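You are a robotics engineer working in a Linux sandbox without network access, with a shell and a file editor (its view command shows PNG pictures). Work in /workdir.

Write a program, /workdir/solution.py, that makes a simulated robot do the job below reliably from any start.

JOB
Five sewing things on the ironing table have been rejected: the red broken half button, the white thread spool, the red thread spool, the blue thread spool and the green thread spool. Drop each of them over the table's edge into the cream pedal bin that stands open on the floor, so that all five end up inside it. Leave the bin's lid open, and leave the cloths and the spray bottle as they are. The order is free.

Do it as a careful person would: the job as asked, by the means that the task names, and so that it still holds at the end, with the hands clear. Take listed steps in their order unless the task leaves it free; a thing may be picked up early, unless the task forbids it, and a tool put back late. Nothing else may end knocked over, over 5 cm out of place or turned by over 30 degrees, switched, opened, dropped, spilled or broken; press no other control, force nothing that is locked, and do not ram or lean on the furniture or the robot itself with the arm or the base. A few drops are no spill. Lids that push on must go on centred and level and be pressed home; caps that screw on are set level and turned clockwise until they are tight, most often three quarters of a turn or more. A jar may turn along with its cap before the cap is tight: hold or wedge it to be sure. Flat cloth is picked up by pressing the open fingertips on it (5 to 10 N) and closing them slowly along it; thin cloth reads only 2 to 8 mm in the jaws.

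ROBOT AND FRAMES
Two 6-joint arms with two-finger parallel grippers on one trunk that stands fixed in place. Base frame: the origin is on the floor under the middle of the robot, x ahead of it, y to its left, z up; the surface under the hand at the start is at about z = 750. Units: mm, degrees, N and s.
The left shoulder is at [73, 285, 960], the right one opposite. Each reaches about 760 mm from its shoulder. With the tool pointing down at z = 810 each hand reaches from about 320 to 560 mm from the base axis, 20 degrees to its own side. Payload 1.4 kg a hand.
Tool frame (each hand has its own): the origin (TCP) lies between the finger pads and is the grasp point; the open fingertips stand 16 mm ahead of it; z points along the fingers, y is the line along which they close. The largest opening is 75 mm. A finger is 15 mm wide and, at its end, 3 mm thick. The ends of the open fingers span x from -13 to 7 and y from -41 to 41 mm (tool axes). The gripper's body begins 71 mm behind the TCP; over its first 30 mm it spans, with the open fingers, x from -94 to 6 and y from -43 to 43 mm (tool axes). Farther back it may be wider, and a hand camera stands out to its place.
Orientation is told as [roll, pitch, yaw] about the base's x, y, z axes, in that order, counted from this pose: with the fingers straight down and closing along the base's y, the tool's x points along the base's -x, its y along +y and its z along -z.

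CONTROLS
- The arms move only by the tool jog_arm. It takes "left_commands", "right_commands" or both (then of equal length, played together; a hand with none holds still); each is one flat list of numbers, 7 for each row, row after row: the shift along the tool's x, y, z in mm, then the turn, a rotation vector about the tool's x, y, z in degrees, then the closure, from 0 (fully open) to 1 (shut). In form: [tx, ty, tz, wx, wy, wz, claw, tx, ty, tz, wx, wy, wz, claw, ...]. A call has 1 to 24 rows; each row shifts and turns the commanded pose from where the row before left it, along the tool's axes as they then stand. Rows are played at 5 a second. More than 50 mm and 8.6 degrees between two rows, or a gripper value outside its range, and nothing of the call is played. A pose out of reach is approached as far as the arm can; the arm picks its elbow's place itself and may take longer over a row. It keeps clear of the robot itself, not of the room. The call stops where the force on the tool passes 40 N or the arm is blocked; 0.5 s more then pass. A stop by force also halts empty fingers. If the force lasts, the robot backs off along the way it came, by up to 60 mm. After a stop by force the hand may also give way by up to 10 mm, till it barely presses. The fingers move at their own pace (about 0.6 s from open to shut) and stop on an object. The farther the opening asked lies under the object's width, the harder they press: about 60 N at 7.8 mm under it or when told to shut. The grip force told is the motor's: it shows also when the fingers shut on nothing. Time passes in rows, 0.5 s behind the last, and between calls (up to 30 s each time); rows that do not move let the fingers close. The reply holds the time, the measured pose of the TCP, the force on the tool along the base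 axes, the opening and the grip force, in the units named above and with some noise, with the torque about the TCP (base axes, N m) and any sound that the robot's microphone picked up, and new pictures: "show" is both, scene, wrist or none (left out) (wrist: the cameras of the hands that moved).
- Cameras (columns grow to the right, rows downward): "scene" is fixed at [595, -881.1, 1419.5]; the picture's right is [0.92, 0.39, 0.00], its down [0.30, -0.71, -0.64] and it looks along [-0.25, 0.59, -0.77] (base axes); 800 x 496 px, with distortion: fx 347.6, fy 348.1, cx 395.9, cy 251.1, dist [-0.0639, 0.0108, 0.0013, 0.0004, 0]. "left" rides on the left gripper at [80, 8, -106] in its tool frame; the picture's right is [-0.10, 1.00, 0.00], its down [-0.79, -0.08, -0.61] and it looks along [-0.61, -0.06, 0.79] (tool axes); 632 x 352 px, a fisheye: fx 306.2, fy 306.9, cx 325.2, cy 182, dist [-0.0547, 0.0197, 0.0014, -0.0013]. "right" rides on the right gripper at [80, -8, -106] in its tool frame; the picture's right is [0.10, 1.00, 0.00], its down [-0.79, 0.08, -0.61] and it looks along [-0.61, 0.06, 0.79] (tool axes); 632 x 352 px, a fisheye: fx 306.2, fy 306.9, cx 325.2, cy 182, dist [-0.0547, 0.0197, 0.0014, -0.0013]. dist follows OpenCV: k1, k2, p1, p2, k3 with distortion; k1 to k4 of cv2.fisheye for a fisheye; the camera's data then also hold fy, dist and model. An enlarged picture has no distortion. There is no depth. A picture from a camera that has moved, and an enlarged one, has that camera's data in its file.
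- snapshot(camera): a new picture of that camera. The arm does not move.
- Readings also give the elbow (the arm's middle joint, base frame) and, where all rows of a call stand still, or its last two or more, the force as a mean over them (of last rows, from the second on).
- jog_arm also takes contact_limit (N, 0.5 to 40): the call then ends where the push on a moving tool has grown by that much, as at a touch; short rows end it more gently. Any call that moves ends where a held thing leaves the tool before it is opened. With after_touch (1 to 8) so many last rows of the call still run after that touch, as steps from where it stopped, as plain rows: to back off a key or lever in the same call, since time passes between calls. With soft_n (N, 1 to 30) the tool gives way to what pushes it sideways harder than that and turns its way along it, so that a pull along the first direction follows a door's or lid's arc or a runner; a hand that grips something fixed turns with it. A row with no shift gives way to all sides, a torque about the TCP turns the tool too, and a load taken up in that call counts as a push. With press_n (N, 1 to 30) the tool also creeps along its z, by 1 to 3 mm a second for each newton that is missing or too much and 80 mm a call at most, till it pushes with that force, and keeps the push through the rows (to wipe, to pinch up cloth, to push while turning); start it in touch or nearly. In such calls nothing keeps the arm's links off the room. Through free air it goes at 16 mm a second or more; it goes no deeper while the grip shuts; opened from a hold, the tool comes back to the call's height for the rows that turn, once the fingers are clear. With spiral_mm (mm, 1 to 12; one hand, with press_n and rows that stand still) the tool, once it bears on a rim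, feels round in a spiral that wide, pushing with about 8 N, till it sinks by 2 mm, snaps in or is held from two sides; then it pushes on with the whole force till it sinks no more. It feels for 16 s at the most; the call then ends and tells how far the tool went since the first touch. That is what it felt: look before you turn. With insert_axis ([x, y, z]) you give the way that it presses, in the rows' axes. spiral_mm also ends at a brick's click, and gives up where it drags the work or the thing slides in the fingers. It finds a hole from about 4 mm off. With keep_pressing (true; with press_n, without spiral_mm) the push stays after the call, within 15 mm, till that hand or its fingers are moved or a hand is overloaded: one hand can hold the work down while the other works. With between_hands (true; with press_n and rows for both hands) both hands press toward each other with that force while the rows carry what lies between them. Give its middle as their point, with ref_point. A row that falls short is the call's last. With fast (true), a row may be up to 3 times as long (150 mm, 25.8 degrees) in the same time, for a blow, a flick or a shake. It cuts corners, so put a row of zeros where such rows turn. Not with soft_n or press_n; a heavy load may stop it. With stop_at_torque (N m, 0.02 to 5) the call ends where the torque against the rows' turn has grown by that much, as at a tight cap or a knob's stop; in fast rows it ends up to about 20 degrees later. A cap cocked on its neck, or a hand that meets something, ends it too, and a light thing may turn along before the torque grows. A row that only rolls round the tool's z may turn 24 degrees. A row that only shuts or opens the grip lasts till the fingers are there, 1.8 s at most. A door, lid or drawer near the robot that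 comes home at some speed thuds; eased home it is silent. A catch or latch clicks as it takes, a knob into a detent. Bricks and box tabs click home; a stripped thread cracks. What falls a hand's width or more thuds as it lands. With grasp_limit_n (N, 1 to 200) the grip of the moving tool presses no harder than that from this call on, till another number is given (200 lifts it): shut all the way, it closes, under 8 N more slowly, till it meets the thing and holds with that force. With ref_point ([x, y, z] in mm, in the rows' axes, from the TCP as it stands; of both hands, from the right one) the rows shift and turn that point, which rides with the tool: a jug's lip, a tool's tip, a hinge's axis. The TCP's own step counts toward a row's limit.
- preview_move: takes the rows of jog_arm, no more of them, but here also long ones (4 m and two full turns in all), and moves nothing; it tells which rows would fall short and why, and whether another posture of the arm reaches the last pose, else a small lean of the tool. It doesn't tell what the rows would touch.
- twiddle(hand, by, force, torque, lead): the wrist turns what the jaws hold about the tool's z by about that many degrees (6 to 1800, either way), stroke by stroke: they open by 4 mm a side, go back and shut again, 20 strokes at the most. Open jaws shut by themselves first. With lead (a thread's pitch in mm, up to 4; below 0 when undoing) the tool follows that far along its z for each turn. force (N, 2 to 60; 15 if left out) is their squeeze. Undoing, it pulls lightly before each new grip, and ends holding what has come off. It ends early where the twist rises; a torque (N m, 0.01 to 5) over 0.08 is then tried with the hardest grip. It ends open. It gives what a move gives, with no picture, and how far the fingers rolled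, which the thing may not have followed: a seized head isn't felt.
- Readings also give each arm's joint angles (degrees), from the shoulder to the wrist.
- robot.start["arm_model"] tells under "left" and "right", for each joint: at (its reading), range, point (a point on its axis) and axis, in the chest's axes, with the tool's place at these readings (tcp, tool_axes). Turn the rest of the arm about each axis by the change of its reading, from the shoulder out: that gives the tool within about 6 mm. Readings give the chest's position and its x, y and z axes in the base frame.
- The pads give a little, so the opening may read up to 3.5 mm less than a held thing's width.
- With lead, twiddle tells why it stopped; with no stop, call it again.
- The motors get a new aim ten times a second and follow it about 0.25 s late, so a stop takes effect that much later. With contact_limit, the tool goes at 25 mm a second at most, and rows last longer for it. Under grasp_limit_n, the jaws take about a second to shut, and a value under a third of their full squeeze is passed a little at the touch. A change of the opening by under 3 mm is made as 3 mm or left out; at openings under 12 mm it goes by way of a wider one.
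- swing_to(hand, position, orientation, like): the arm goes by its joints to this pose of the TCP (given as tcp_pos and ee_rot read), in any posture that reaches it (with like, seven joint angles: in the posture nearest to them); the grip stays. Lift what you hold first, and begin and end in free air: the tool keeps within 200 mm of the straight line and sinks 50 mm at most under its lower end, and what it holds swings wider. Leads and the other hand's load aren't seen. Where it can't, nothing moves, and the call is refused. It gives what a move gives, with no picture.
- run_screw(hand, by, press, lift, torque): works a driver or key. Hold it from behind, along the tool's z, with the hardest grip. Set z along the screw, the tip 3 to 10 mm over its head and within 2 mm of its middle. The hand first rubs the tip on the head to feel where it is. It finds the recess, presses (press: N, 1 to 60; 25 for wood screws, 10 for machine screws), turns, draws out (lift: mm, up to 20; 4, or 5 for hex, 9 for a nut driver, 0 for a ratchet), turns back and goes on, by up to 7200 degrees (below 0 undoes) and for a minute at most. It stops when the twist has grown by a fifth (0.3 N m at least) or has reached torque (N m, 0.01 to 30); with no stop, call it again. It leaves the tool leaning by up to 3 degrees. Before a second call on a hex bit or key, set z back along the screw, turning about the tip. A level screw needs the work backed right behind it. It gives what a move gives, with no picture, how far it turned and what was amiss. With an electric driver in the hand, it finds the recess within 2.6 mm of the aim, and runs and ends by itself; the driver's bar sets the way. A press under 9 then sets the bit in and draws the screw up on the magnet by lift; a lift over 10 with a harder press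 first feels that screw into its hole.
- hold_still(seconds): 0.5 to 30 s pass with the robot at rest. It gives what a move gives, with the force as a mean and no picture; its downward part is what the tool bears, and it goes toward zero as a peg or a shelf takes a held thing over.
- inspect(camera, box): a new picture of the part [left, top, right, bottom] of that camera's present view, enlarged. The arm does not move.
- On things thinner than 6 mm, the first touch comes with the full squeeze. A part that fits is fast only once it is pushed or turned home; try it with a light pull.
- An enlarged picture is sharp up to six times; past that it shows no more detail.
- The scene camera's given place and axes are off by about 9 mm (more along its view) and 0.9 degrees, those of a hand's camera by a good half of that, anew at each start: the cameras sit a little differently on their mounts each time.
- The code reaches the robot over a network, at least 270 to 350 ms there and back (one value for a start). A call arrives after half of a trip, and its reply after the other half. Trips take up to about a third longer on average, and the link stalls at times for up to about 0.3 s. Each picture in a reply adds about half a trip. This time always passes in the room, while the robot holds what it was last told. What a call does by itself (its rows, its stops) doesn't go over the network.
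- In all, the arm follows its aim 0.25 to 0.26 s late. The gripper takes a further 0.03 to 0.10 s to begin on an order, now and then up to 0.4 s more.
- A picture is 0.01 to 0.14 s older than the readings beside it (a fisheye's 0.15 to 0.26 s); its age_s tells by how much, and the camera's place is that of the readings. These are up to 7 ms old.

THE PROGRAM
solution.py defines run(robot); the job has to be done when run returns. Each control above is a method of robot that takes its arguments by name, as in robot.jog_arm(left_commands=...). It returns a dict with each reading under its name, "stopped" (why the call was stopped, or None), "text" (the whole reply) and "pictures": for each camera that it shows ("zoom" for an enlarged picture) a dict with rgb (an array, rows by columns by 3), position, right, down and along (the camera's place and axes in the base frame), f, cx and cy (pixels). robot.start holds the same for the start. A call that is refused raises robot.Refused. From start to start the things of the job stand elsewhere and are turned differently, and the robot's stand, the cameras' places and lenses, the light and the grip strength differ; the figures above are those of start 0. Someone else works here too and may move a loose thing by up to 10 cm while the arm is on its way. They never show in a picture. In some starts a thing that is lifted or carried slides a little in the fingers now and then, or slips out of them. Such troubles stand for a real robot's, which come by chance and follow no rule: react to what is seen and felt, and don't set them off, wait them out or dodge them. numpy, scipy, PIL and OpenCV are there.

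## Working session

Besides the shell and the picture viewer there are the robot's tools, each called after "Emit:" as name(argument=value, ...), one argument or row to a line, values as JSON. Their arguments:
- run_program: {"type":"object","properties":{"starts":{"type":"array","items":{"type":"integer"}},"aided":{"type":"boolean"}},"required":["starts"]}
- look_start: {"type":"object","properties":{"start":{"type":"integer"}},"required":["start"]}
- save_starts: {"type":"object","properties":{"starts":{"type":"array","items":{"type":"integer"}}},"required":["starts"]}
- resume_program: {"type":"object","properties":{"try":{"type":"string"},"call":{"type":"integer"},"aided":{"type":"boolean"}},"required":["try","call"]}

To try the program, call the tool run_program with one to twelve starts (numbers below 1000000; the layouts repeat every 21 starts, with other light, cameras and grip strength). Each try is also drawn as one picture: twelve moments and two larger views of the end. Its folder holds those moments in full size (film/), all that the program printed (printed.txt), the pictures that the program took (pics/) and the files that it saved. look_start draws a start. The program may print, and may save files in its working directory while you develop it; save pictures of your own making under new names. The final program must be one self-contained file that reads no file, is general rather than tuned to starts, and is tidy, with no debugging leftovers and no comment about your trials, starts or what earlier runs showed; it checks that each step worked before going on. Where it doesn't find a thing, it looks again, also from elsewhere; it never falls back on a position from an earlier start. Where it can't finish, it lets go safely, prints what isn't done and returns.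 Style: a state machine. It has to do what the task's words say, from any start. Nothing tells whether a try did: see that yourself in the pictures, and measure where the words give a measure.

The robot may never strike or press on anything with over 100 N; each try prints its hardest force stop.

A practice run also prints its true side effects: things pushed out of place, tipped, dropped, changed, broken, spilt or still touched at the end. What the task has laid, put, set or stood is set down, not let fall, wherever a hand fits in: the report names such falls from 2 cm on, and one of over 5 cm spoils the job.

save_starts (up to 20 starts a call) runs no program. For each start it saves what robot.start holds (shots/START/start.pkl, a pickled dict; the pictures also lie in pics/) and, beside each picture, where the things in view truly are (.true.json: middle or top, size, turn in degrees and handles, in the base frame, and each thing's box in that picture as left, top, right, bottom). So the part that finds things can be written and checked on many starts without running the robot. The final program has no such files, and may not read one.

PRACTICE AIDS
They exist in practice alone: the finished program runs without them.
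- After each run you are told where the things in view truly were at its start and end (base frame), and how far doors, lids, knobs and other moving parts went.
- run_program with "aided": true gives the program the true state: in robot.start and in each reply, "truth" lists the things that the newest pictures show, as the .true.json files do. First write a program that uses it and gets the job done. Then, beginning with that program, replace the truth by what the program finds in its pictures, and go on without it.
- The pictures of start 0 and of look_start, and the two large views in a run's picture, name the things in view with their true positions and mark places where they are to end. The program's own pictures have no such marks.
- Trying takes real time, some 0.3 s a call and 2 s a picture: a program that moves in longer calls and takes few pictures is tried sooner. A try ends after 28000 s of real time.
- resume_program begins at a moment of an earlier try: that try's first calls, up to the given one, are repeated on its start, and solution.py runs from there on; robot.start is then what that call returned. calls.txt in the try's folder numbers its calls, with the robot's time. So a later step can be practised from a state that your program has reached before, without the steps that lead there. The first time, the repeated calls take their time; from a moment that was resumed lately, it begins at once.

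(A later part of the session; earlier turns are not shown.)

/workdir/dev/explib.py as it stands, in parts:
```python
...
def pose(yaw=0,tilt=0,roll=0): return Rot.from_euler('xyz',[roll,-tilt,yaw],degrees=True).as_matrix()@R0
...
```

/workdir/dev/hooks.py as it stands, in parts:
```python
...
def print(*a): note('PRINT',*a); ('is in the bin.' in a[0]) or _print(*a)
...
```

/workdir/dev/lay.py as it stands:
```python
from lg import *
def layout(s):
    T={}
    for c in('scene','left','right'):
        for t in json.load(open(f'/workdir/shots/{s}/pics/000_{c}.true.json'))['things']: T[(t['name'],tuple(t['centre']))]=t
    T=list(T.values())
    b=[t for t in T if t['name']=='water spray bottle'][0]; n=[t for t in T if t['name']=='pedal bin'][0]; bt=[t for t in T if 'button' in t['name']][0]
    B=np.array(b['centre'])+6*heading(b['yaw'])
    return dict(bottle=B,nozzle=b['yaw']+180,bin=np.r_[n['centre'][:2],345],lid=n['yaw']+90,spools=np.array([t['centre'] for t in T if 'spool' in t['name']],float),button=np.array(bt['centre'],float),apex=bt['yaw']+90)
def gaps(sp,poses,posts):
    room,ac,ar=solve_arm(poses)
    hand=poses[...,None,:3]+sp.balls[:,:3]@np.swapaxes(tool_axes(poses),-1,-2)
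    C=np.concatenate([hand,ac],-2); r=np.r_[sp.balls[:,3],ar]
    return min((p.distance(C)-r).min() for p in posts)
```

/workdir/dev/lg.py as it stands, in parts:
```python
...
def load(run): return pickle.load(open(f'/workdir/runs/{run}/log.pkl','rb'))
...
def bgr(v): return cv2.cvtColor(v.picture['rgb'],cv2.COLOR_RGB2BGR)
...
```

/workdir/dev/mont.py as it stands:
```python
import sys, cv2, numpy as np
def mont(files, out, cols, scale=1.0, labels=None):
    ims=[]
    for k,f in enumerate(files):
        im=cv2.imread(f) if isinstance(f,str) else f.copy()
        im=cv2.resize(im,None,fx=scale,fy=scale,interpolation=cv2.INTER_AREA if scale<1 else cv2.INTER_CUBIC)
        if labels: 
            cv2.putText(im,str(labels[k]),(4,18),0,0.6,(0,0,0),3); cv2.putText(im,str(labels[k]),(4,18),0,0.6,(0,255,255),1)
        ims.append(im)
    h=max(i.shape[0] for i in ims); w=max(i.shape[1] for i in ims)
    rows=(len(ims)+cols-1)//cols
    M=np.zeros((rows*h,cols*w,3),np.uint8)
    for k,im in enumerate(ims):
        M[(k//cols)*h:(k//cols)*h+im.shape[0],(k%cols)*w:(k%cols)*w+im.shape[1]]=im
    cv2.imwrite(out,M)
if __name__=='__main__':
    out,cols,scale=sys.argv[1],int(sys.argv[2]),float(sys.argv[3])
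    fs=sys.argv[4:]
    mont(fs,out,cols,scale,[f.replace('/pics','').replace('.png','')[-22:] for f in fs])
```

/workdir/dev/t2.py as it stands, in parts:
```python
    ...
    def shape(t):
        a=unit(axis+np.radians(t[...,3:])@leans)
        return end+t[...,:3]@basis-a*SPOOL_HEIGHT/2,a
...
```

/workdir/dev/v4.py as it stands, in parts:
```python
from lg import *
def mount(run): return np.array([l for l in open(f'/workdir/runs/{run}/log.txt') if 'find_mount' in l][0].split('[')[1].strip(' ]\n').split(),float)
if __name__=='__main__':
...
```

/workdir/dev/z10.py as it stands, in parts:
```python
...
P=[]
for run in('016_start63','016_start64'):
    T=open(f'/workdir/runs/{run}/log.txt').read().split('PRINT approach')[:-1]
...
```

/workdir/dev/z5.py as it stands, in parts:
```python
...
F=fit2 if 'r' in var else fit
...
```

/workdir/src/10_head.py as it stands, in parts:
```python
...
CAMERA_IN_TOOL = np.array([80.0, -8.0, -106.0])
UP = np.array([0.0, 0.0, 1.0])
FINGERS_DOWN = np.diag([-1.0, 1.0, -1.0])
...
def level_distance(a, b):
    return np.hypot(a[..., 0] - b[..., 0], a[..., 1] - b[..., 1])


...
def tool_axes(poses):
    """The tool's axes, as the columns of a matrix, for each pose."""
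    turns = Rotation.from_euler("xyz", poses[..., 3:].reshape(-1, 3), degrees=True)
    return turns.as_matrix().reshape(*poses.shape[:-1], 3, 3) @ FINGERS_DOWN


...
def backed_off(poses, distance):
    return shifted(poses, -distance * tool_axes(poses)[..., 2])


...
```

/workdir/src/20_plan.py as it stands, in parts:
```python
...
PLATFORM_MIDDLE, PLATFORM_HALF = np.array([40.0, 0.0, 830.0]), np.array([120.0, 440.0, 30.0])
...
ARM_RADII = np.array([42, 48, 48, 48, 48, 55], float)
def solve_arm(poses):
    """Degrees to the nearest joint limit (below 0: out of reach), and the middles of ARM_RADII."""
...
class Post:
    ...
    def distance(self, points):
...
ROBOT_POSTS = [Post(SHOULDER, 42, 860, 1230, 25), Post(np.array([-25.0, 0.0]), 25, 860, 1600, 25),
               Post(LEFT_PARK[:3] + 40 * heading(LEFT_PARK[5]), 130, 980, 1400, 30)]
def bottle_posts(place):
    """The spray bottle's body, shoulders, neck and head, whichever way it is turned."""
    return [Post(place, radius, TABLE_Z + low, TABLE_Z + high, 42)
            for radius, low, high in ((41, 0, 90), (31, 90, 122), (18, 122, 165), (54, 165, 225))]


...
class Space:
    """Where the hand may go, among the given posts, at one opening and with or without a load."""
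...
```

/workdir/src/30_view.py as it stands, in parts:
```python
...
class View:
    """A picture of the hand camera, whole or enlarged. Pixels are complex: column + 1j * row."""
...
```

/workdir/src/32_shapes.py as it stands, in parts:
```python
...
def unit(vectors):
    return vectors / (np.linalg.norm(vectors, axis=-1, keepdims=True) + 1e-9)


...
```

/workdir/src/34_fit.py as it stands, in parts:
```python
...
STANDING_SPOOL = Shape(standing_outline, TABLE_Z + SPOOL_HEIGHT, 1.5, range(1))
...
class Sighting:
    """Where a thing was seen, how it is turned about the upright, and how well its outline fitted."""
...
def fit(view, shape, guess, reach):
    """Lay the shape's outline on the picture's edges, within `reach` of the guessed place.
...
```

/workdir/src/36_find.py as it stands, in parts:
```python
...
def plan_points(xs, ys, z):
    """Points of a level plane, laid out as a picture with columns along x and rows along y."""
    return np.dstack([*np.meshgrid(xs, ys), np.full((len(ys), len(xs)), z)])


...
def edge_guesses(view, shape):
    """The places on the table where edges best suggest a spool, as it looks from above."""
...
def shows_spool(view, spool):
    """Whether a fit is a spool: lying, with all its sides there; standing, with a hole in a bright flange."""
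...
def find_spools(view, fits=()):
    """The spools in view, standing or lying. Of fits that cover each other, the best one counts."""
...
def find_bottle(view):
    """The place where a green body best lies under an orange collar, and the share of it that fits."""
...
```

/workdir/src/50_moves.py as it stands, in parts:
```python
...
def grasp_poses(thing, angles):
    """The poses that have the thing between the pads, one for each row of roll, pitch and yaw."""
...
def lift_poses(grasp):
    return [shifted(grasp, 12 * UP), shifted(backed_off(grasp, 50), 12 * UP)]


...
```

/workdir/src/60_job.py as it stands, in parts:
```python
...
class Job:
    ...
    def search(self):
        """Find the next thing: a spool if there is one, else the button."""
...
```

```bash
cd /workdir; grep -h 'find_mount' runs/019_start135/log.txt runs/019_start114/log.txt runs/015_start51/log.txt; f=runs/019_start135/log.txt; n=$(grep -n 'PRINT approach' $f | head -1 | cut -d: -f1); sed -n "$((n-16)),$((n+62))p" $f | grep -v 'snapshot' | cut -c1-330 | sed 's/F \[[^]]*\]//; s/right hand out of reach, approached as far as the arm can//'
```

```text
  > find_mount [-2.5 -3.1  5. ]
  > find_mount [ 1.5 -1.7 -3.5]
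  > find_mount [-0.9 -2.1 -2.5]
STATE search
   #69 t=185.8 [ 252.7 -378.6 1012.     0.4    0.   -21.9]  w 75.0  
  > find_bottle [ 351. -444.  908.] 0.49
  > find_spools ['s[ 281.  -399.7  809.2] t-0 s0.67', 's[ 421.8 -207.5  800.1] t1 s0.51']
STATE approach
  > plan_grasp [ 0.   0.  14.3]
   #71 t=195.7 [ 422.4 -209.5  912.    -0.4   -0.9   13.7]  w 56.2  
  > fit standing_outline [ 421.8 -207.5  792. ] -> s[ 423.6 -195.9  798.5] t-0 s0.68
  > find_spools ['s[ 423.6 -195.9  798.5] t-0 s0.68']
  > plan_grasp [ 0.  -0.  14.9]
   #73 t=201.5 [ 427.1 -198.5  852.    -0.2   -0.9   14.9]  w 56.2  
  > fit standing_outline [ 423.6 -195.9  798.5] -> s[ 428.1 -213.5  785.3] t-2 s0.20
  > find_spools ['s[ 367.1 -174.7  791.4] t1 s0.68']
PRINT approach: the thing is not where it was seen
STATE recover
   #75 t=206.7 [ 426.7 -198.4  851.7   -0.2   -0.8   14.9]  w 56.2  
STATE search
   #76 t=215.1 [ 253.  -377.7 1015.    -0.2   -0.3  -22.1]  w 75.0  
  > find_bottle [ 348. -441.  908.] 0.49
  > find_spools ['s[ 279.7 -399.3  812.4] t-2 s0.68', 's[ 344.5 -171.8  786.1] t-1 s0.44']
STATE approach
  > plan_grasp [ 0.   0.  24.3]
   #78 t=225.8 [ 345.5 -173.4  910.1   -0.5   -0.6   23.6]  w 56.0  
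  > fit standing_outline [ 344.5 -171.8  792. ] -> s[ 339.5 -157.9  796.7] t-1 s0.64
  > find_spools ['s[ 339.5 -157.9  796.7] t-1 s0.64']
  > plan_grasp [ 0.  -0.  24.8]
   #80 t=232.0 [ 344.3 -157.2  847.8   -0.5   -0.7   24.9]  w 56.0  
  > fit standing_outline [ 339.5 -157.9  796.7] -> s[ 337.6 -158.   793.7] t-1 s0.65
  > find_spools ['s[ 337.7 -157.9  793.6] t-0 s0.65']
STATE straddle_spool
   #82 t=238.4 [ 337.5 -157.9  780.9    0.    -0.2   24.9]  w 56.0  
  > fit standing_outline [ 337.7 -157.9  793.6] -> s[ 335.  -158.9  791.4] t-0 s0.62
STATE grip
   #84 t=242.1 [ 336.  -157.8  779.     0.2    0.1   24.9]  w 25.8  
   #85 t=243.4 [ 336.  -157.7  779.     0.2    0.1   24.9]  w 25.8  
   #86 t=244.6 [ 336.  -157.7  779.     0.2    0.1   24.9]  w 25.6  
   #87 t=245.9 [ 335.9 -157.7  779.     0.2    0.1   24.9]  w 25.6  
   #88 t=248.2 [ 332.4 -161.   834.2    0.1    1.1   24.9]  w 25.6  
STATE carry
   #89 t=255.2 [ 488.  -393.3  808.7    1.3    3.8   58.3]  w 25.6  
   #90 t=259.3 [ 272.4 -624.6  830.6    0.4   15.8  -20.1]  w 25.6  
  > fit rim_outline [ 260. -622.  345.] -> r[ 271.1 -625.3  352.3] t1 s0.52
  > find_rim ('r[ 271.1 -625.3  352.3] t1 s0.52', 0.86)
STATE lower
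  > plan_shaft [ 270.8 -613.8  650.    -0.8   -8.5  -42.8] [0. 0. 0.]
   #92 t=262.4 [ 273.9 -617.2  655.4   -1.3   -9.2  -42.4]  w 25.6  
  > fit rim_outline [ 271.1 -625.3  352.3] -> r[ 253.  -627.9  368.4] t0 s0.36
  > plan_shaft [ 258.6 -618.3  650.    -1.2   -8.1  -43. ] [0. 0. 0.]
   #94 t=265.3 [ 260.8 -618.5  544.5   -1.2   -8.2  -42.9]  w 25.6  
  > fit rim_outline [ 253.  -627.9  368.4] -> r[ 257.9 -622.8  349.3] t-0 s0.43
  > plan_shaft [ 262.  -613.4  650.    -1.3   -7.5  -43.1] [0. 0. 0.]
   #96 t=267.9 [ 265.8 -617.3  445.2   -1.2   -8.3  -43. ]  w 25.6  
STATE release
   #97 t=269.1 [ 265.9 -617.5  445.2   -1.2   -8.3  -43. ]  w 55.7  {'heard': 'thud'}
   #98 t=271.0 [ 265.9 -617.4  445.2   -1.2   -8.3  -43. ]  w 55.7  
PRINT The red thread spool is in the bin.
   #99 t=274.6 [ 273.1 -625.4  837.5    0.    14.3  -21.4]  w 55.7  
STATE search
   #100 t=282.4 [ 253.8 -378.1 1015.5    0.3   -0.1  -21.9]  w 74.7  
  > find_bottle [ 348. -441.  908.] 0.49
  > find_spools ['s[ 281.7 -400.   808.1] t-1 s0.68']
STATE approach
  > plan_grasp [   4.7    8.7 -142.5]
   #102 t=295.6 [ 176.6 -399.1  959.6    5.1   -3.3 -106.3]  w 55.7  
   #103 t=299.4 [ 255.6 -401.9  906.     4.4    8.1 -143.1]  w 55.7  
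  > fit standing_outline [ 281.7 -400.   792. ] -> s[ 280.6 -403.3  807.6] t-0 s0.62
  > find_spools ['s[ 280.6 -403.3  807.6] t-0 s0.62', 'l[ 508.7 -606.6  747.2] t44 s0.50']
```

```bash
cd /workdir; f=runs/019_start135/log.txt; n=$(grep -n '#103 ' $f | head -1 | cut -d: -f1); sed -n "$((n+3)),$((n+75))p" $f | grep -v 'snapshot\|find_spools\|STATE [rs]e' | sed 's/F \[[^]]*\]//; s/right hand out of reach, approached as far as the arm can//' | cut -c1-300; for r in 019_start114 015_start51; do echo == $r; f=runs/$r/log.txt; n=$(grep -n 'plan_grasp' $f | sed -n 7p | cut -d: -f1); sed -n "$((n-4)),$((n+20))p" $f | grep -v 'snapshot\|find_spools' | sed 's/F \[[^]]*\]//' | cut -c1-120; done
```

```text
  > plan_grasp [   4.6    8.5 -142.5]
   #105 t=305.0 [ 271.3 -407.   857.9    5.3    8.4 -142.2]  w 55.7  
  > fit standing_outline [ 280.6 -403.3  807.6] -> s[ 278.  -402.6  803.2] t-1 s0.61
STATE straddle_spool
   #107 t=311.1 [ 274.6 -405.3  827.9    5.1    8.5 -142.3]  w 55.7  {'': "row 4 (row 4: the arm would meet the robot's body; short by 11.0 mm and 0.0 degrees)"}
   #108 t=312.9 [ 274.5 -405.3  827.9    5.1    8.5 -142.3]  w 55.7  
PRINT straddle_spool: a move ended early: 
   #109 t=313.9 [ 274.5 -405.2  827.9    5.1    8.5 -142.2]  w 55.7  
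   #110 t=315.5 [ 265.7 -399.8  843.7    3.5    8.3 -142.6]  w 55.7  
   #111 t=323.6 [ 183.7 -419.9  983.2    8.    -7.9  -99.1]  w 74.7  
   #112 t=327.2 [ 255.7 -376.9 1012.4    0.7    0.7  -22.7]  w 74.7  
  > find_bottle [ 345. -435.  908.] 0.48
STATE approach
  > plan_grasp [   4.6    8.8 -142.3]
   #114 t=339.9 [ 167.9 -400.1  954.5    1.4   -7.4 -112. ]  w 55.9  
   #115 t=344.1 [ 257.8 -401.5  902.8    3.6    8.4 -143.6]  w 55.9  
  > fit standing_outline [ 281.6 -399.6  792. ] -> s[ 280.9 -403.   807.4] t-0 s0.60
  > plan_grasp [   4.6    8.6 -142.3]
   #117 t=350.0 [ 271.6 -405.7  854.9    4.5    8.6 -142.1]  w 55.9  
  > fit standing_outline [ 280.9 -403.   807.4] -> s[ 277.7 -402.2  803.1] t-1 s0.61
STATE straddle_spool
   #119 t=356.0 [ 273.  -403.   828.2    4.4    8.6 -142. ]  w 55.9  {'': "row 4 (row 4: the arm would meet the robot's body; short by 13.0 mm and 0.0 degrees)"}
   #120 t=357.8 [ 272.9 -402.9  828.1    4.4    8.6 -142. ]  w 55.9  
PRINT straddle_spool: a move ended early: 
   #121 t=358.9 [ 272.9 -402.9  828.1    4.4    8.6 -142. ]  w 55.9  
   #122 t=360.6 [ 266.2 -398.8  843.6    3.2    8.4 -142.6]  w 55.9  
   #123 t=368.5 [ 150.1 -402.3  970.4   -1.6   -3.1  -99.8]  w 74.9  
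   #124 t=372.1 [ 253.7 -377.3 1011.3    0.     0.2  -22.7]  w 74.9  
  > find_bottle [ 351. -444.  908.] 0.49
STATE approach
  > plan_grasp [   4.     9.  -141.3]
   #126 t=385.4 [ 176.5 -396.2  959.9    2.9  -10.1 -111.6]  w 56.0  
   #127 t=389.4 [ 257.7 -402.2  901.9    3.2    8.8 -142.4]  w 56.0  
  > fit standing_outline [ 280.9 -398.7  792. ] -> s[ 280.5 -403.4  807. ] t1 s0.61
  > plan_grasp [   4.2    8.9 -141.1]
   #129 t=394.0 [ 271.5 -405.3  852.2    4.4    9.  -141.3]  w 56.0  
  > fit standing_outline [ 280.5 -403.4  807. ] -> s[ 277.3 -402.7  802. ] t-1 s0.62
STATE straddle_spool
   #131 t=399.1 [ 272.8 -402.8  826.7    3.8    8.9 -141.2]  w 56.0  {'': "row 4 (row 4: the arm would meet the robot's body; short by 13.0 mm and 0.0 degrees)"}
   #132 t=401.0 [ 273.  -403.1  826.8    3.9    9.  -141.2]  w 56.0  
PRINT straddle_spool: a move ended early: 
   #133 t=402.1 [ 273.  -403.1  826.8    3.9    9.  -141.2]  w 56.0  
   #134 t=403.7 [ 264.7 -402.5  844.     3.3    8.8 -141.5]  w 56.0  
   #135 t=410.4 [ 143.  -407.5  967.8   -8.5  -15.2 -104. ]  w 75.0  
   #136 t=414.3 [ 253.6 -378.5 1013.4   -0.3   -0.1  -22.4]  w 75.0  
  > find_bottle [ 345. -435.  908.] 0.48
STATE approach
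  > plan_grasp [   3.9    9.1 -140.3]
   #138 t=427.2 [ 169.2 -412.4  959.5    6.4   -8.7 -107.5]  w 56.0  
   #139 t=431.1 [ 255.8 -404.3  904.1    3.4    8.6 -141. ]  w 56.0  
== 019_start114
   #104 t=265.1 [ 261.8 -247.8 1013.9    0.2   -0.1   14.3]  w 74.7  
STATE approach
  > plan_grasp [ 0.   0.1 44. ]
   #106 t=270.7 [ 245.  -125.2  910.9    0.1   -0.6   43.6]  w 55.6  
  > fit standing_outline [ 242.5 -123.6  792. ] -> s[ 232.1 -115.4  791.9] t-0 s0.48
  > plan_grasp [ 0.3  2.3 45.4]
   #108 t=276.6 [ 237.6 -112.5  842.3    0.1    1.5   45.5]  w 55.6  
  > fit standing_outline [ 232.  -115.5  791.9] -> s[ 226.9 -119.1  793.6] t-0 s0.52
STATE straddle_spool
   #110 t=282.6 [ 226.4 -120.3  777.4    0.3    2.6   45.3]  w 55.6  
  > fit standing_outline [ 227.4 -118.3  791.6] -> s[ 224.4 -122.6  792.5] t-0 s0.51
STATE grip
   #112 t=286.7 [ 224.9 -122.   775.7    0.4    3.    45.2]  w 25.3  
   #113 t=288.0 [ 224.9 -122.   775.7    0.4    3.    45.2]  w 25.3  
   #114 t=289.5 [ 224.9 -122.   775.7    0.4    3.    45.2]  w 25.3  
   #115 t=290.9 [ 224.9 -122.   775.7    0.4    3.    45.2]  w 25.3  
   #116 t=293.1 [ 223.4 -124.9  834.9    0.4    3.2   45.3]  w 25.3  
STATE carry
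== 015_start51
   #99 t=224.3 [ 260.2 -246.1 1015.4    0.3    0.    14.6]  w 74.9  
STATE approach
  > plan_grasp [-0.   0.6 44.2]
   #101 t=229.2 [ 242.7 -121.4  913.1    0.2   -0.2   43.7]  w 55.9  
  > fit standing_outline [ 240.8 -123.9  792. ] -> s[ 231.6 -115.6  792.4] t-1 s0.50
  > plan_grasp [ 0.3  2.4 45.5]
   #103 t=233.6 [ 236.1 -113.3  843.4    0.2    1.6   45.5]  w 55.9  
  > fit standing_outline [ 231.6 -115.6  792.4] -> s[ 227.5 -118.4  791.8] t-1 s0.57
STATE straddle_spool
   #105 t=238.6 [ 226.9 -117.1  778.4    0.3    2.6   45.6]  w 55.9  
  > fit standing_outline [ 227.5 -118.4  791.8] -> s[ 224.7 -121.4  791.2] t-0 s0.56
   #107 t=240.8 [ 222.8 -122.8  775.2    0.3    3.1   45.4]  w 55.9  
   #108 t=242.2 [ 222.7 -124.1  775.2    0.3    3.2   45.4]  w 55.9  
   #109 t=243.7 [ 225.7 -120.9  778.1    0.3    2.1   45.4]  w 55.9  
  > fit standing_outline [ 224.7 -121.4  791.2] -> s[ 226.2 -121.7  791.3] t0 s0.56
STATE grip
   #111 t=247.4 [ 225.7 -121.4  778.1    0.3    2.2   45.6]  w 25.9  
```

```bash
cd /workdir; for r in 019_start114 015_start51; do echo == $r; f=runs/$r/log.txt; n=$(grep -n 'plan_grasp' $f | sed -n 5p | cut -d: -f1); sed -n "$((n-4)),$((n+21))p" $f | grep -v 'snapshot\|find_spools\|STATE' | sed 's/F \[[^]]*\]//' | cut -c1-120; done; grep -h -o "row [0-9]*: [a-z' ]*" runs/*/log.txt | sed 's/row [0-9]*: //' | sort | uniq -c; grep -l "robot's body" runs/*/log.txt; cat dev/jl.py | head -30; cat dev/u2.py | head -50
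```

```text
== 019_start114
  > find_bottle [ 354. -450.  908.] 0.54
  > plan_grasp [-17.8  30.4  86. ]
   #77 t=200.5 [ 247.9 -337.8  886.6  -18.    29.6   85.4]  w 55.9  
  > fit standing_outline [ 283.5 -403.2  792. ] -> s[ 276.8 -379.4  798.5] t-0 s0.65
  > plan_grasp [-18.1  30.2  86.3]
   #79 t=206.3 [ 261.4 -349.4  836.   -18.6   29.8   85.9]  w 55.9  
  > fit standing_outline [ 276.6 -379.3  799.2] -> s[ 275.1 -384.2  796.7] t0 s0.64
   #81 t=212.0 [ 277.5 -384.8  786.5  -18.3   30.7   86.4]  w 55.9  
   #82 t=213.4 [ 273.9 -385.2  783.2  -17.8   30.6   86.7]  w 55.9  
  > fit standing_outline [ 275.1 -384.2  796.7] -> s[ 272.8 -389.4  798.2] t-1 s0.82
   #84 t=215.4 [ 269.4 -389.2  782.4  -17.4   30.7   86.4]  w 55.9  
   #85 t=216.9 [ 271.6 -390.5  784.7  -17.9   29.6   86.4]  w 55.9  
  > fit standing_outline [ 272.8 -389.4  798.2] -> s[ 273.2 -390.2  798.3] t-1 s0.69
   #87 t=221.2 [ 272.6 -390.   785.   -17.9   29.6   86.4]  w 25.9  
   #88 t=222.5 [ 272.7 -389.9  785.   -17.9   29.6   86.4]  w 25.9  
== 015_start51
  > find_bottle [ 354. -450.  908.] 0.55
  > plan_grasp [-18.   10.6  87.2]
   #74 t=169.8 [ 244.2 -377.4  900.7  -17.7   10.3   87. ]  w 55.9  
  > fit standing_outline [ 282.4 -402.9  792. ] -> s[ 283.7 -392.2  807.1] t1 s0.69
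  > plan_grasp [-18.2  10.   87.3]
   #76 t=174.3 [ 267.8 -381.8  853.3  -18.6   10.3   87.1]  w 55.9  
  > fit standing_outline [ 283.7 -392.2  807.1] -> s[ 280.8 -394.   802.6] t1 s0.58
   #78 t=179.1 [ 280.8 -394.9  789.7  -18.1   10.1   87.4]  w 55.9  
  > fit standing_outline [ 280.8 -394.   802.6] -> s[ 276.1 -395.2  799.8] t-1 s0.59
   #80 t=181.2 [ 275.1 -394.6  785.5  -18.3    9.9   87.4]  w 55.9  
  > fit standing_outline [ 276.1 -395.2  799.8] -> s[ 276.2 -394.4  799.7] t-1 s0.53
   #82 t=185.6 [ 272.9 -394.   784.1  -17.7    9.9   87.5]  w 25.2  
   #83 t=186.9 [ 272.9 -394.   784.1  -17.7    9.9   87.5]  w 25.2  
   #84 t=188.0 [ 272.8 -394.8  784.2  -17.7    9.8   87.4]  w 25.0  
   #85 t=189.4 [ 272.8 -394.8  784.2  -17.7    9.8   87.4]  w 25.0  
      4 joint 
      3 the arm can't take that pose from this posture
      1 the arm is stretched
      5 the arm would meet the robot's body
runs/019_start135/log.txt
from lg import *
def model(start):
    m=start['arm_model']['right']; J=m['joints'] if 'joints' in m else m
    return m
def chain(run):
    L=load(run); m=L[0][2]['arm_model']['right']; J=[dict(at=a,point=p,axis=x) for a,p,x in zip(m['at'],m['point'],m['axis'])]
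    C=np.array(L[0][2]['chest position'])
    def fk(q):
        R=np.eye(3); t=np.zeros(3); cols=[]
        for j,a in zip(J,q):
            ax=R@np.array(j['axis'],float); p=R@np.array(j['point'],float)+t; r=Rotation.from_rotvec(unit(ax)*np.radians(a-j['at'])).as_matrix(); R=r@R; t=r@(t-p)+p; cols.append((ax,p))
        tcp=R@np.array(m['tcp'])+t
        return tcp+C,np.array([np.r_[np.cross(a,tcp-p)*np.pi/180,a] for a,p in cols]).T
    s=L[0][2]; pose=np.r_[s['right_tcp_pos'],s['right_ee_rot']]; P=pose[:3].copy(); A=tool_axes(pose); out=[]
    for i,(tag,k,r) in enumerate(L):
        for row in np.reshape(k.get('right_commands',[]),(-1,7)): P=P+A@row[:3]; A=A@Rotation.from_rotvec(row[3:6],degrees=True).as_matrix()
        if 'right_tcp_pos' in r:
            pose=np.r_[r['right_tcp_pos'],r['right_ee_rot']]; q=np.array(r['right_joint angles']); _,Jm=fk(q); use=[0,1,3,4,5,6]
            e=np.r_[P-pose[:3],Rotation.from_matrix(A@tool_axes(pose).T).as_rotvec(degrees=True)]
            out.append((i,tag,P.copy(),e,q[use],np.linalg.solve(Jm[:,use],e),np.linalg.norm(Jm[:3,use],axis=0)))
    return out
if __name__=='__main__':
    np.set_printoptions(precision=2)
    for i,tag,P,e,q,dq,arm in chain(sys.argv[1]):
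        if int(sys.argv[2])<=i<=int(sys.argv[3]): print(i,'aim',P.round(1),'e',e[:3].round(1),'q',q.round(1),'dq',dq)
    print(arm)
    O=chain(sys.argv[1]); D=np.array([o[5] for o in O if o[1] in('approach','search','carry','lower','survey')]); print(np.percentile(D,[2,25,50,75,98],axis=0))
from lay import *
def gaps(sp,poses,posts):
    room,arm=solve_arm(poses)
    hand=poses[...,None,:3]+sp.balls[:,:3]@np.swapaxes(tool_axes(poses),-1,-2)
    C=np.concatenate([hand,arm],-2); r=np.r_[sp.balls[:,3],ARM_RADII]
    return min((p.distance(C)-r).min() for p in posts)
I=lambda a:str(np.round(a).astype(int).tolist()).replace(' ','')
def rt(sp,a,b,posts):
    p=sp.route(a,b)
    if p is None: return 'NOROUTE'
    return '%d/%d'%(len(p),gaps(sp,np.vstack([np.linspace(u,v,20) for u,v in zip(p,p[1:])]),posts))
for s in range(int(sys.argv[1]),21,2):
    t0=time.time(); T=layout(s); B=T['bottle']; bp=bottle_posts(B); out=[]
    sw=bearing(B-SHOULDER); lo=lookout(sw,sw)
    V=[plan_bin_view(T['bin'],bearing(B-T['bin'])+t,bp) for t in(-145,-90)]
    inward=T['nozzle']+90; tp=table_post(B-50*heading(inward),inward); lp=lid_post(T['bin'],T['lid'])
    sp=Space(bp+[tp,lp],56,375); P,F=plan_shaft(T['bin'],sp)
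    out.append('view %s %s %s shaft %s f%s lid %d tab %d room %d in %s'%(rt(Space(bp),lo,V[0],bp),I(np.r_[V[0][:2]-T['bin'][:2],V[0][3:]]),I(np.r_[V[1][:2]-T['bin'][:2],V[1][3:]]),I(np.r_[P[0,:2]-T['bin'][:2],P[0,3:]]),I(F.max()),gaps(sp,P,[lp]),gaps(sp,P,[tp]),solve_arm(P)[0].min(),rt(sp,V[1],P[0],bp+[tp,lp])))
    S=sorted([Sighting(STANDING_SPOOL,np.r_[p[:2],792],0) for p in T['spools']],key=lambda q:-level_distance(q.place,B))+[Sighting(BUTTON,np.r_[T['button'][:2],753],T['apex'])]
    for j,q in enumerate(S):
        posts=bp+[spool_post(o) for o in S[j+1:-1]]
        try: a=plan_grasp(q,posts,[])
        except Setback: out.append('NOROOM'); continue
        g=grasp_poses(q,a[None])[0]; op=GRIPS[q.shape].opening
        out.append('%s g%d %s %s'%(I(a),gaps(Space([],op),np.array([backed_off(g,d) for d in(0,30,60,130)]),posts),rt(Space(posts,op,780),lo,backed_off(g,130),bp),rt(Space(posts,25,768,True),lift_poses(g)[1],V[1],bp)))
    print(s,out[0],'\n     ',' | '.join(out[1:]),'%.0fs'%(time.time()-t0),flush=True)
```

```bash
cd /workdir/dev; cat > z14.py <<'E'
from lg import *
def view(n):
    f=f'/workdir/runs/018_start114/pics/{n:03d}_right.json'
    j=json.load(open(f)); ax=np.array([j['right'],j['down'],j['along']]).T
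    T=ax@np.linalg.inv(np.array([[0.10,1.00,0.00],[-0.79,0.08,-0.61],[-0.61,0.06,0.79]]).T)
    ang=Rotation.from_matrix(T@FINGERS_DOWN).as_euler('xyz',degrees=True)
    j['rgb']=cv2.imread(f[:-4]+'png')[...,::-1].copy(); j['position']=np.array(j['position'])
    return View(j,np.r_[j['position']-T@CAMERA_IN_TOOL,ang],56,np.array([1.5,-1.7,-3.5]))
N=[int(os.path.basename(f)[:3]) for f in sorted(glob.glob('/workdir/runs/018_start114/pics/*_right.json'))]
ims=[];names=[]
for n in N:
    if n<99: continue
    v=view(n); near=level_distance(v.pose,np.array([290,-380]))<110
    if near:
        print(n,v.pose.round(),[f'{s.shape.outline.__name__[0]}{s.place.round()} {s.score:.2f}' for s in find_spools(v)], find_bottle(v)[0][:2] if v.pose[2]>1000 else '')
        if n>=119 or n in(99,108): ims.append(bgr(v)); names.append(str(n))
mont(ims[:16],'/workdir/view/s114.png',4,0.56,names[:16])
E
python z14.py
```

```text
99 [ 249. -394. 1016.    0.   -0.  -27.] ['s[ 283. -403.  807.] 0.65'] [ 354. -450.]
102 [ 249. -337.  886.  -18.   30.   86.] ['s[ 276. -380.  799.] 0.66'] 
104 [ 263. -349.  838.  -18.   30.   87.] ['s[ 304. -376.  799.] 0.67'] 
108 [ 248. -396. 1017.   -0.   -0.  -27.] ['s[ 310. -395.  810.] 0.62'] [ 351. -450.]
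111 [ 263. -302.  856.   -7.  -52.  -55.] [] 
114 [ 248. -395. 1015.   -0.   -0.  -27.] ['s[ 311. -394.  808.] 0.60'] [ 351. -450.]
117 [ 264. -303.  860.   -5.  -52.  -56.] ['s[ 303. -371.  794.] 0.57'] 
119 [ 285. -327.  822.   -5.  -52.  -57.] [] 
123 [ 247. -397. 1016.   -0.    0.  -28.] ['s[ 310. -395.  809.] 0.64'] [ 351. -450.]
125 [ 263. -302.  860.   -7.  -51.  -55.] ['s[ 303. -371.  793.] 0.57'] 
128 [ 283. -327.  819.   -8.  -52.  -55.] [] 
131 [ 248. -395. 1017.   -0.   -0.  -28.] ['s[ 310. -395.  810.] 0.62'] [ 354. -450.]
134 [ 258. -315.  870.   -1.  -46.  -53.] ['s[ 306. -373.  799.] 0.57'] 
136 [ 281. -337.  829.   -2.  -47.  -52.] [] 
140 [ 249. -398. 1017.   -0.   -0.  -27.] ['s[ 311. -395.  808.] 0.61'] [ 351. -450.]
173 [ 245. -395. 1016.    0.   -0.  -28.] ['s[ 311. -395.  808.] 0.63'] [ 354. -450.]
177 [ 302. -293.  889.  -19.   29.   68.] ['s[ 305. -370.  795.] 0.60'] 
179 [ 299. -334.  834.  -19.   29.   68.] ['s[ 304. -377.  792.] 0.66'] 
182 [ 303. -375.  779.  -18.   30.   69.] ['s[ 301. -382.  794.] 0.79'] 
185 [ 300. -382.  780.  -18.   30.   69.] ['s[ 302. -382.  795.] 0.74'] 
203 [ 247. -393. 1016.    0.   -1.  -27.] [] [ 351. -450.]
```

View /workdir/view/s114.png

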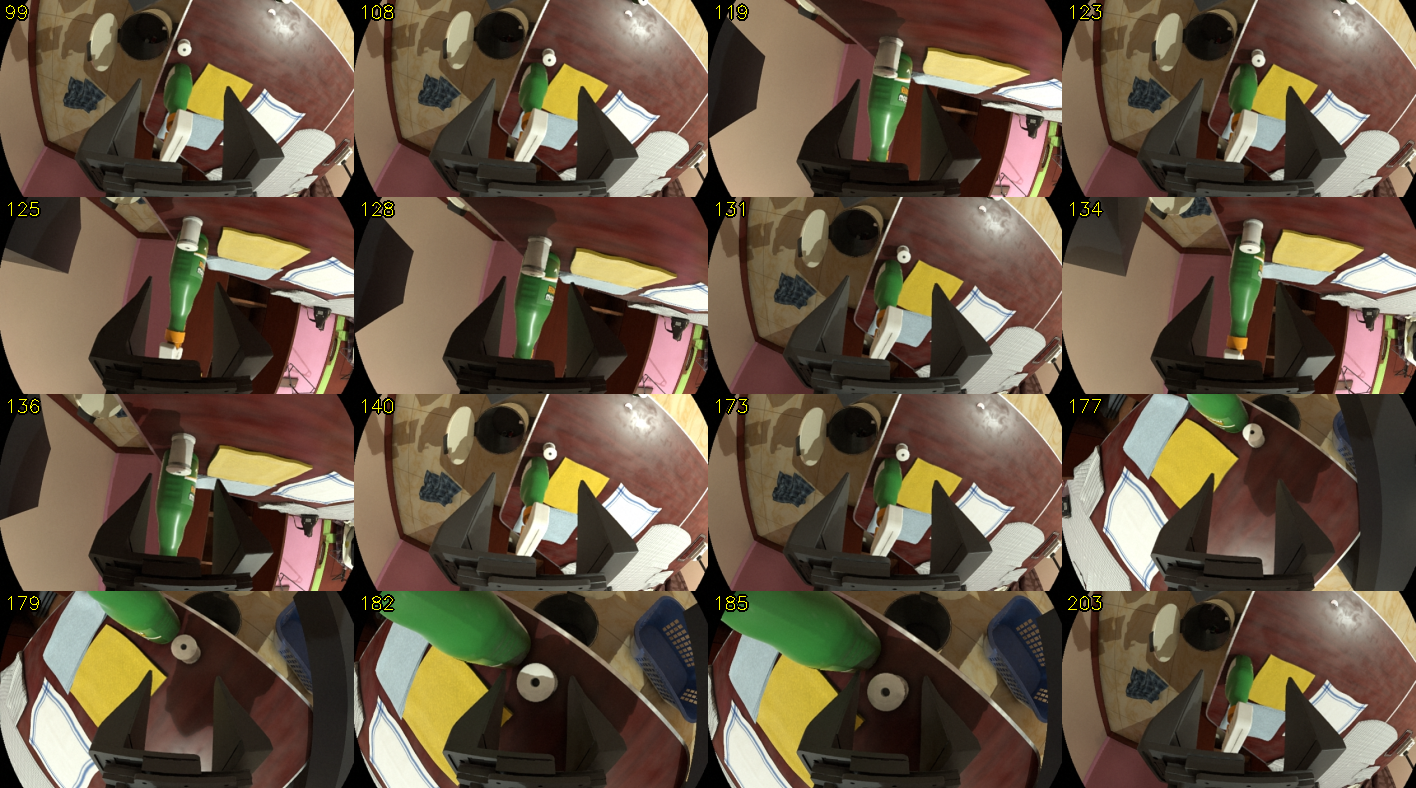

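```bash
cd /workdir/dev; cat > z15.py <<'E'
exec(open('z14.py').read().split('N=[')[0])
def plan(n,z):
    v=view(n); return v.plan(plan_points(np.arange(250,560,.5),np.arange(-560,-250,.5),z))[0]
def shift(a,b,box):
    x0,x1,y0,y1=[int(2*t) for t in (box[0]-250,box[1]-250,box[2]+560,box[3]+560)]
    f=lambda im:(im[...,1]-im[...,0]*0.7).astype(np.float32)
    r=cv2.matchTemplate(f(b)[y0-24:y1+24,x0-24:x1+24],f(a)[y0:y1,x0:x1],cv2.TM_CCOEFF_NORMED); y,x=np.unravel_index(r.argmax(),r.shape); return np.array([x-24,y-24])/2
A=plan(108,790)
for n in(99,114,123,131,140,173,203):
    B=plan(n,790); d=shift(A,B,(380,480,-400,-280)); b=shift(A,B,(315,400,-490,-420)); print(n,'duster',d,'bottle',b,'rel',b-d)
E
python z15.py; cat > z16.py <<'E'
from lg import *
B=np.array([349.8,-440.8,908])
def gaps(sp,poses,posts):
    room,arm=solve_arm(poses)
    hand=poses[...,None,:3]+sp.balls[:,:3]@np.swapaxes(tool_axes(poses),-1,-2)
    C=np.concatenate([hand,arm],-2); r=np.r_[sp.balls[:,3],ARM_RADII]
    plat=(np.linalg.norm(np.maximum(np.abs(hand-PLATFORM_MIDDLE)-PLATFORM_HALF,0),axis=-1)-sp.balls[:,3]).min()
    return [int((p.distance(C)-r).min()) for p in posts],int(plat),int(room.min()),[int((p.distance(hand)-sp.balls[:,3]).min()) for p in ROBOT_POSTS[:1]]
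for P,angs in (((276,-393),[(-18,30,86),(-18,10,87),(4.6,8.6,-142),(-5,-52,-57)]),((303,-386),[(-19,29,68),(-5,-52,-57),(-2,-47,-52)])):
    q=Sighting(STANDING_SPOOL,np.r_[P,792.],0)
    for a in angs:
        g=grasp_poses(q,np.array([a],float))[0]
        print(P,a,gaps(Space([],56),np.array([backed_off(g,d) for d in(0,30,60,130)]+lift_poses(g)),bottle_posts(B)))
print('B refused at', gaps(Space([],56),np.array([[274.5,-405.3,822,5.1,8.5,-142.3]]),bottle_posts(B)))
E
python z16.py
```

```text
99 duster [0.  2.5] bottle [0.5 1. ] rel [ 0.5 -1.5]
114 duster [-1.  -0.5] bottle [0.5 0. ] rel [1.5 0.5]
123 duster [-1.  -1.5] bottle [0.5 0. ] rel [1.5 1.5]
131 duster [ 0.  -1.5] bottle [0.5 0. ] rel [0.5 1.5]
140 duster [-0.5 -2. ] bottle [0. 0.] rel [0.5 2. ]
173 duster [-0.5  0.5] bottle [1.  0.5] rel [1.5 0. ]
203 duster [0. 2.] bottle [ 2.  -2.5] rel [ 2.  -4.5]
(276, -393) (-18, 30, 86) ([15, 43, 68, 32], 20, 5, [68])
(276, -393) (-18, 10, 87) ([15, 33, 50, 31], 28, 4, [52])
(276, -393) (4.6, 8.6, -142) ([6, 16, 34, -6], -1, 10, [94])
(276, -393) (-5, -52, -57) ([22, 21, 34, 18], -19, 1, [60])
(303, -386) (-19, 29, 68) ([0, 29, 54, 20], 76, 24, [126])
(303, -386) (-5, -52, -57) ([16, 22, 35, 16], 0, 7, [88])
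(303, -386) (-2, -47, -52) ([18, 20, 33, 10], 1, 4, [77])
B refused at ([9, 18, 31, 2], 1, 12, [113])
```

```bash
cd /workdir/dev; cat > z17.py <<'E'
from lg import *
import re
M=[]
for f in sorted(glob.glob('/workdir/runs/01[2-9]*/log.txt')):
    T=open(f).read()
    for m in re.finditer(r'STATE straddle_spool\n((?:   #\d+ t=.*\n)+)   #\d+ snapshot\n  > fit standing_outline \[.*?\] -> s\[(.*?)\] t\S+ s(\S+)',T):
        if float(m.group(3))<0.3: continue
        p=np.array(m.group(2).split(),float)
        ms=[]
        for l in m.group(1).splitlines():
            pose=np.array(re.search(r'\[(.*?)\]',l).group(1).split(),float)
            ms.append((p-13*UP-pose[:3])@tool_axes(pose))
        M.append((max(abs(x[1]) for x in ms),ms[0][0],f.split('/')[3],pose))
a=np.array([m[0] for m in M]); print(len(a),np.percentile(a,[50,90,95,99,100]))
for m in sorted(M,key=lambda m:-m[0])[:6]: print(round(m[0],1),round(m[1],1),m[2],m[3])
E
python z17.py; grep -n -i preview *.py | head -5
```

```text
124 [2.  4.4 5.4 7.8 8. ]
8.0 6.8 013_start6 [522.  -94.1 786.7   1.9 -12.4 -11.9]
7.9 8.9 015_start52 [281.2 -51.9 779.2   0.   -0.4  43.5]
7.5 10.2 015_start52 [475.8 -43.5 781.8  -0.1 -12.3  30. ]
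7.4 4.5 015_start52 [ 249.7 -111.2  778.4   -0.3    1.1   39.9]
7.2 7.7 015_start52 [ 281.1 -240.7  778.2    0.     0.    12.2]
6.3 6.3 013_start6 [487.1 -30.1 782.4  -3.1 -10.4  68.4]
x1.py:20:            print(z,robot.preview_move(right_commands=[float(v) for r in rows for v in r])['text'])
```

```bash
cd /workdir/dev; cat > z18.py <<'E'
exec(open('z14.py').read().split('N=[')[0])
for n,g in((111,[310,-395,792]),(117,[310,-395,792]),(119,[303,-371,794]),(128,[303,-371,793]),(136,[306,-373,799])):
    v=view(n); s=fit(v,STANDING_SPOOL,np.array(g,float),18)
    print(n,s.place,round(s.score,2),'elev sin',round(unit(v.place-s.place)@s.frame[:,2],2),shows_spool(v,s))
    o=[(round(f.score,2),round(unit(v.place-f.place)@f.frame[:,2],2)) for f in (fit(v,STANDING_SPOOL,q,3) for q in edge_guesses(v,STANDING_SPOOL))]; print('   others',np.array(o).T.round(2).tolist())
import re
for run in('016_start82','016_start63','016_start64'):
    T=open(f'/workdir/runs/{run}/log.txt').read()
    print(run,[(m.group(1),m.group(2),m.group(3)) for m in re.finditer(r'\[ ?\S+ +\S+ +(\S+) +\S+ +(-4\d)\.\d +\S+ *\] F.*\n.*snapshot\n  > fit [sl]\w+ .* s(\S+)',T)])
E
python z18.py
```

```text
111 [ 303.6 -371.8  792.3] 0.55 elev sin 0.34 False
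   others [[0.04, 0.09, 0.07, 0.06, 0.11, 0.09, 0.07, 0.1, 0.1, 0.11], [0.38, 0.4, 0.5, 0.41, 0.42, 0.36, 0.35, 0.42, 0.34, 0.49]]
117 [ 303.6 -371.5  793.6] 0.55 elev sin 0.36 True
   others [[0.08, 0.57, 0.08, 0.11, 0.11, 0.09, 0.05, 0.17, 0.15, 0.08], [0.52, 0.36, 0.44, 0.48, 0.51, 0.37, 0.42, 0.3, 0.3, 0.45]]
119 [ 303.  -376.5  795.3] 0.37 elev sin 0.2 False
   others [[0.12, 0.09, 0.11, 0.11, 0.06, 0.06, 0.09, 0.23, 0.11, 0.09], [0.24, 0.45, 0.42, 0.38, 0.25, 0.29, 0.46, 0.1, 0.28, 0.24]]
128 [ 300.5 -373.3  797.2] 0.38 elev sin 0.02 False
   others [[0.13, 0.13, 0.13, 0.08, 0.13, 0.09, 0.08, 0.24, 0.12, 0.04], [0.22, 0.36, 0.28, 0.41, 0.23, 0.27, 0.24, 0.0, 0.17, 0.29]]
136 [ 305.1 -378.9  800.3] 0.52 elev sin 0.29 False
   others [[0.19, 0.11, 0.09, 0.11, 0.07, 0.06, 0.22, 0.09, 0.09, 0.1], [0.25, 0.53, 0.46, 0.4, 0.43, 0.43, 0.28, 0.41, 0.41, 0.49]]
016_start82 [('875.6', '-40', '0.62'), ('821.7', '-40', '0.63'), ('764.4', '-40', '0.54'), ('770.2', '-40', '0.50')]
016_start63 [('861.', '-45', '0.63'), ('832.2', '-43', '0.62'), ('786.1', '-42', '0.68')]
016_start64 [('837.5', '-42', '0.14')]
```

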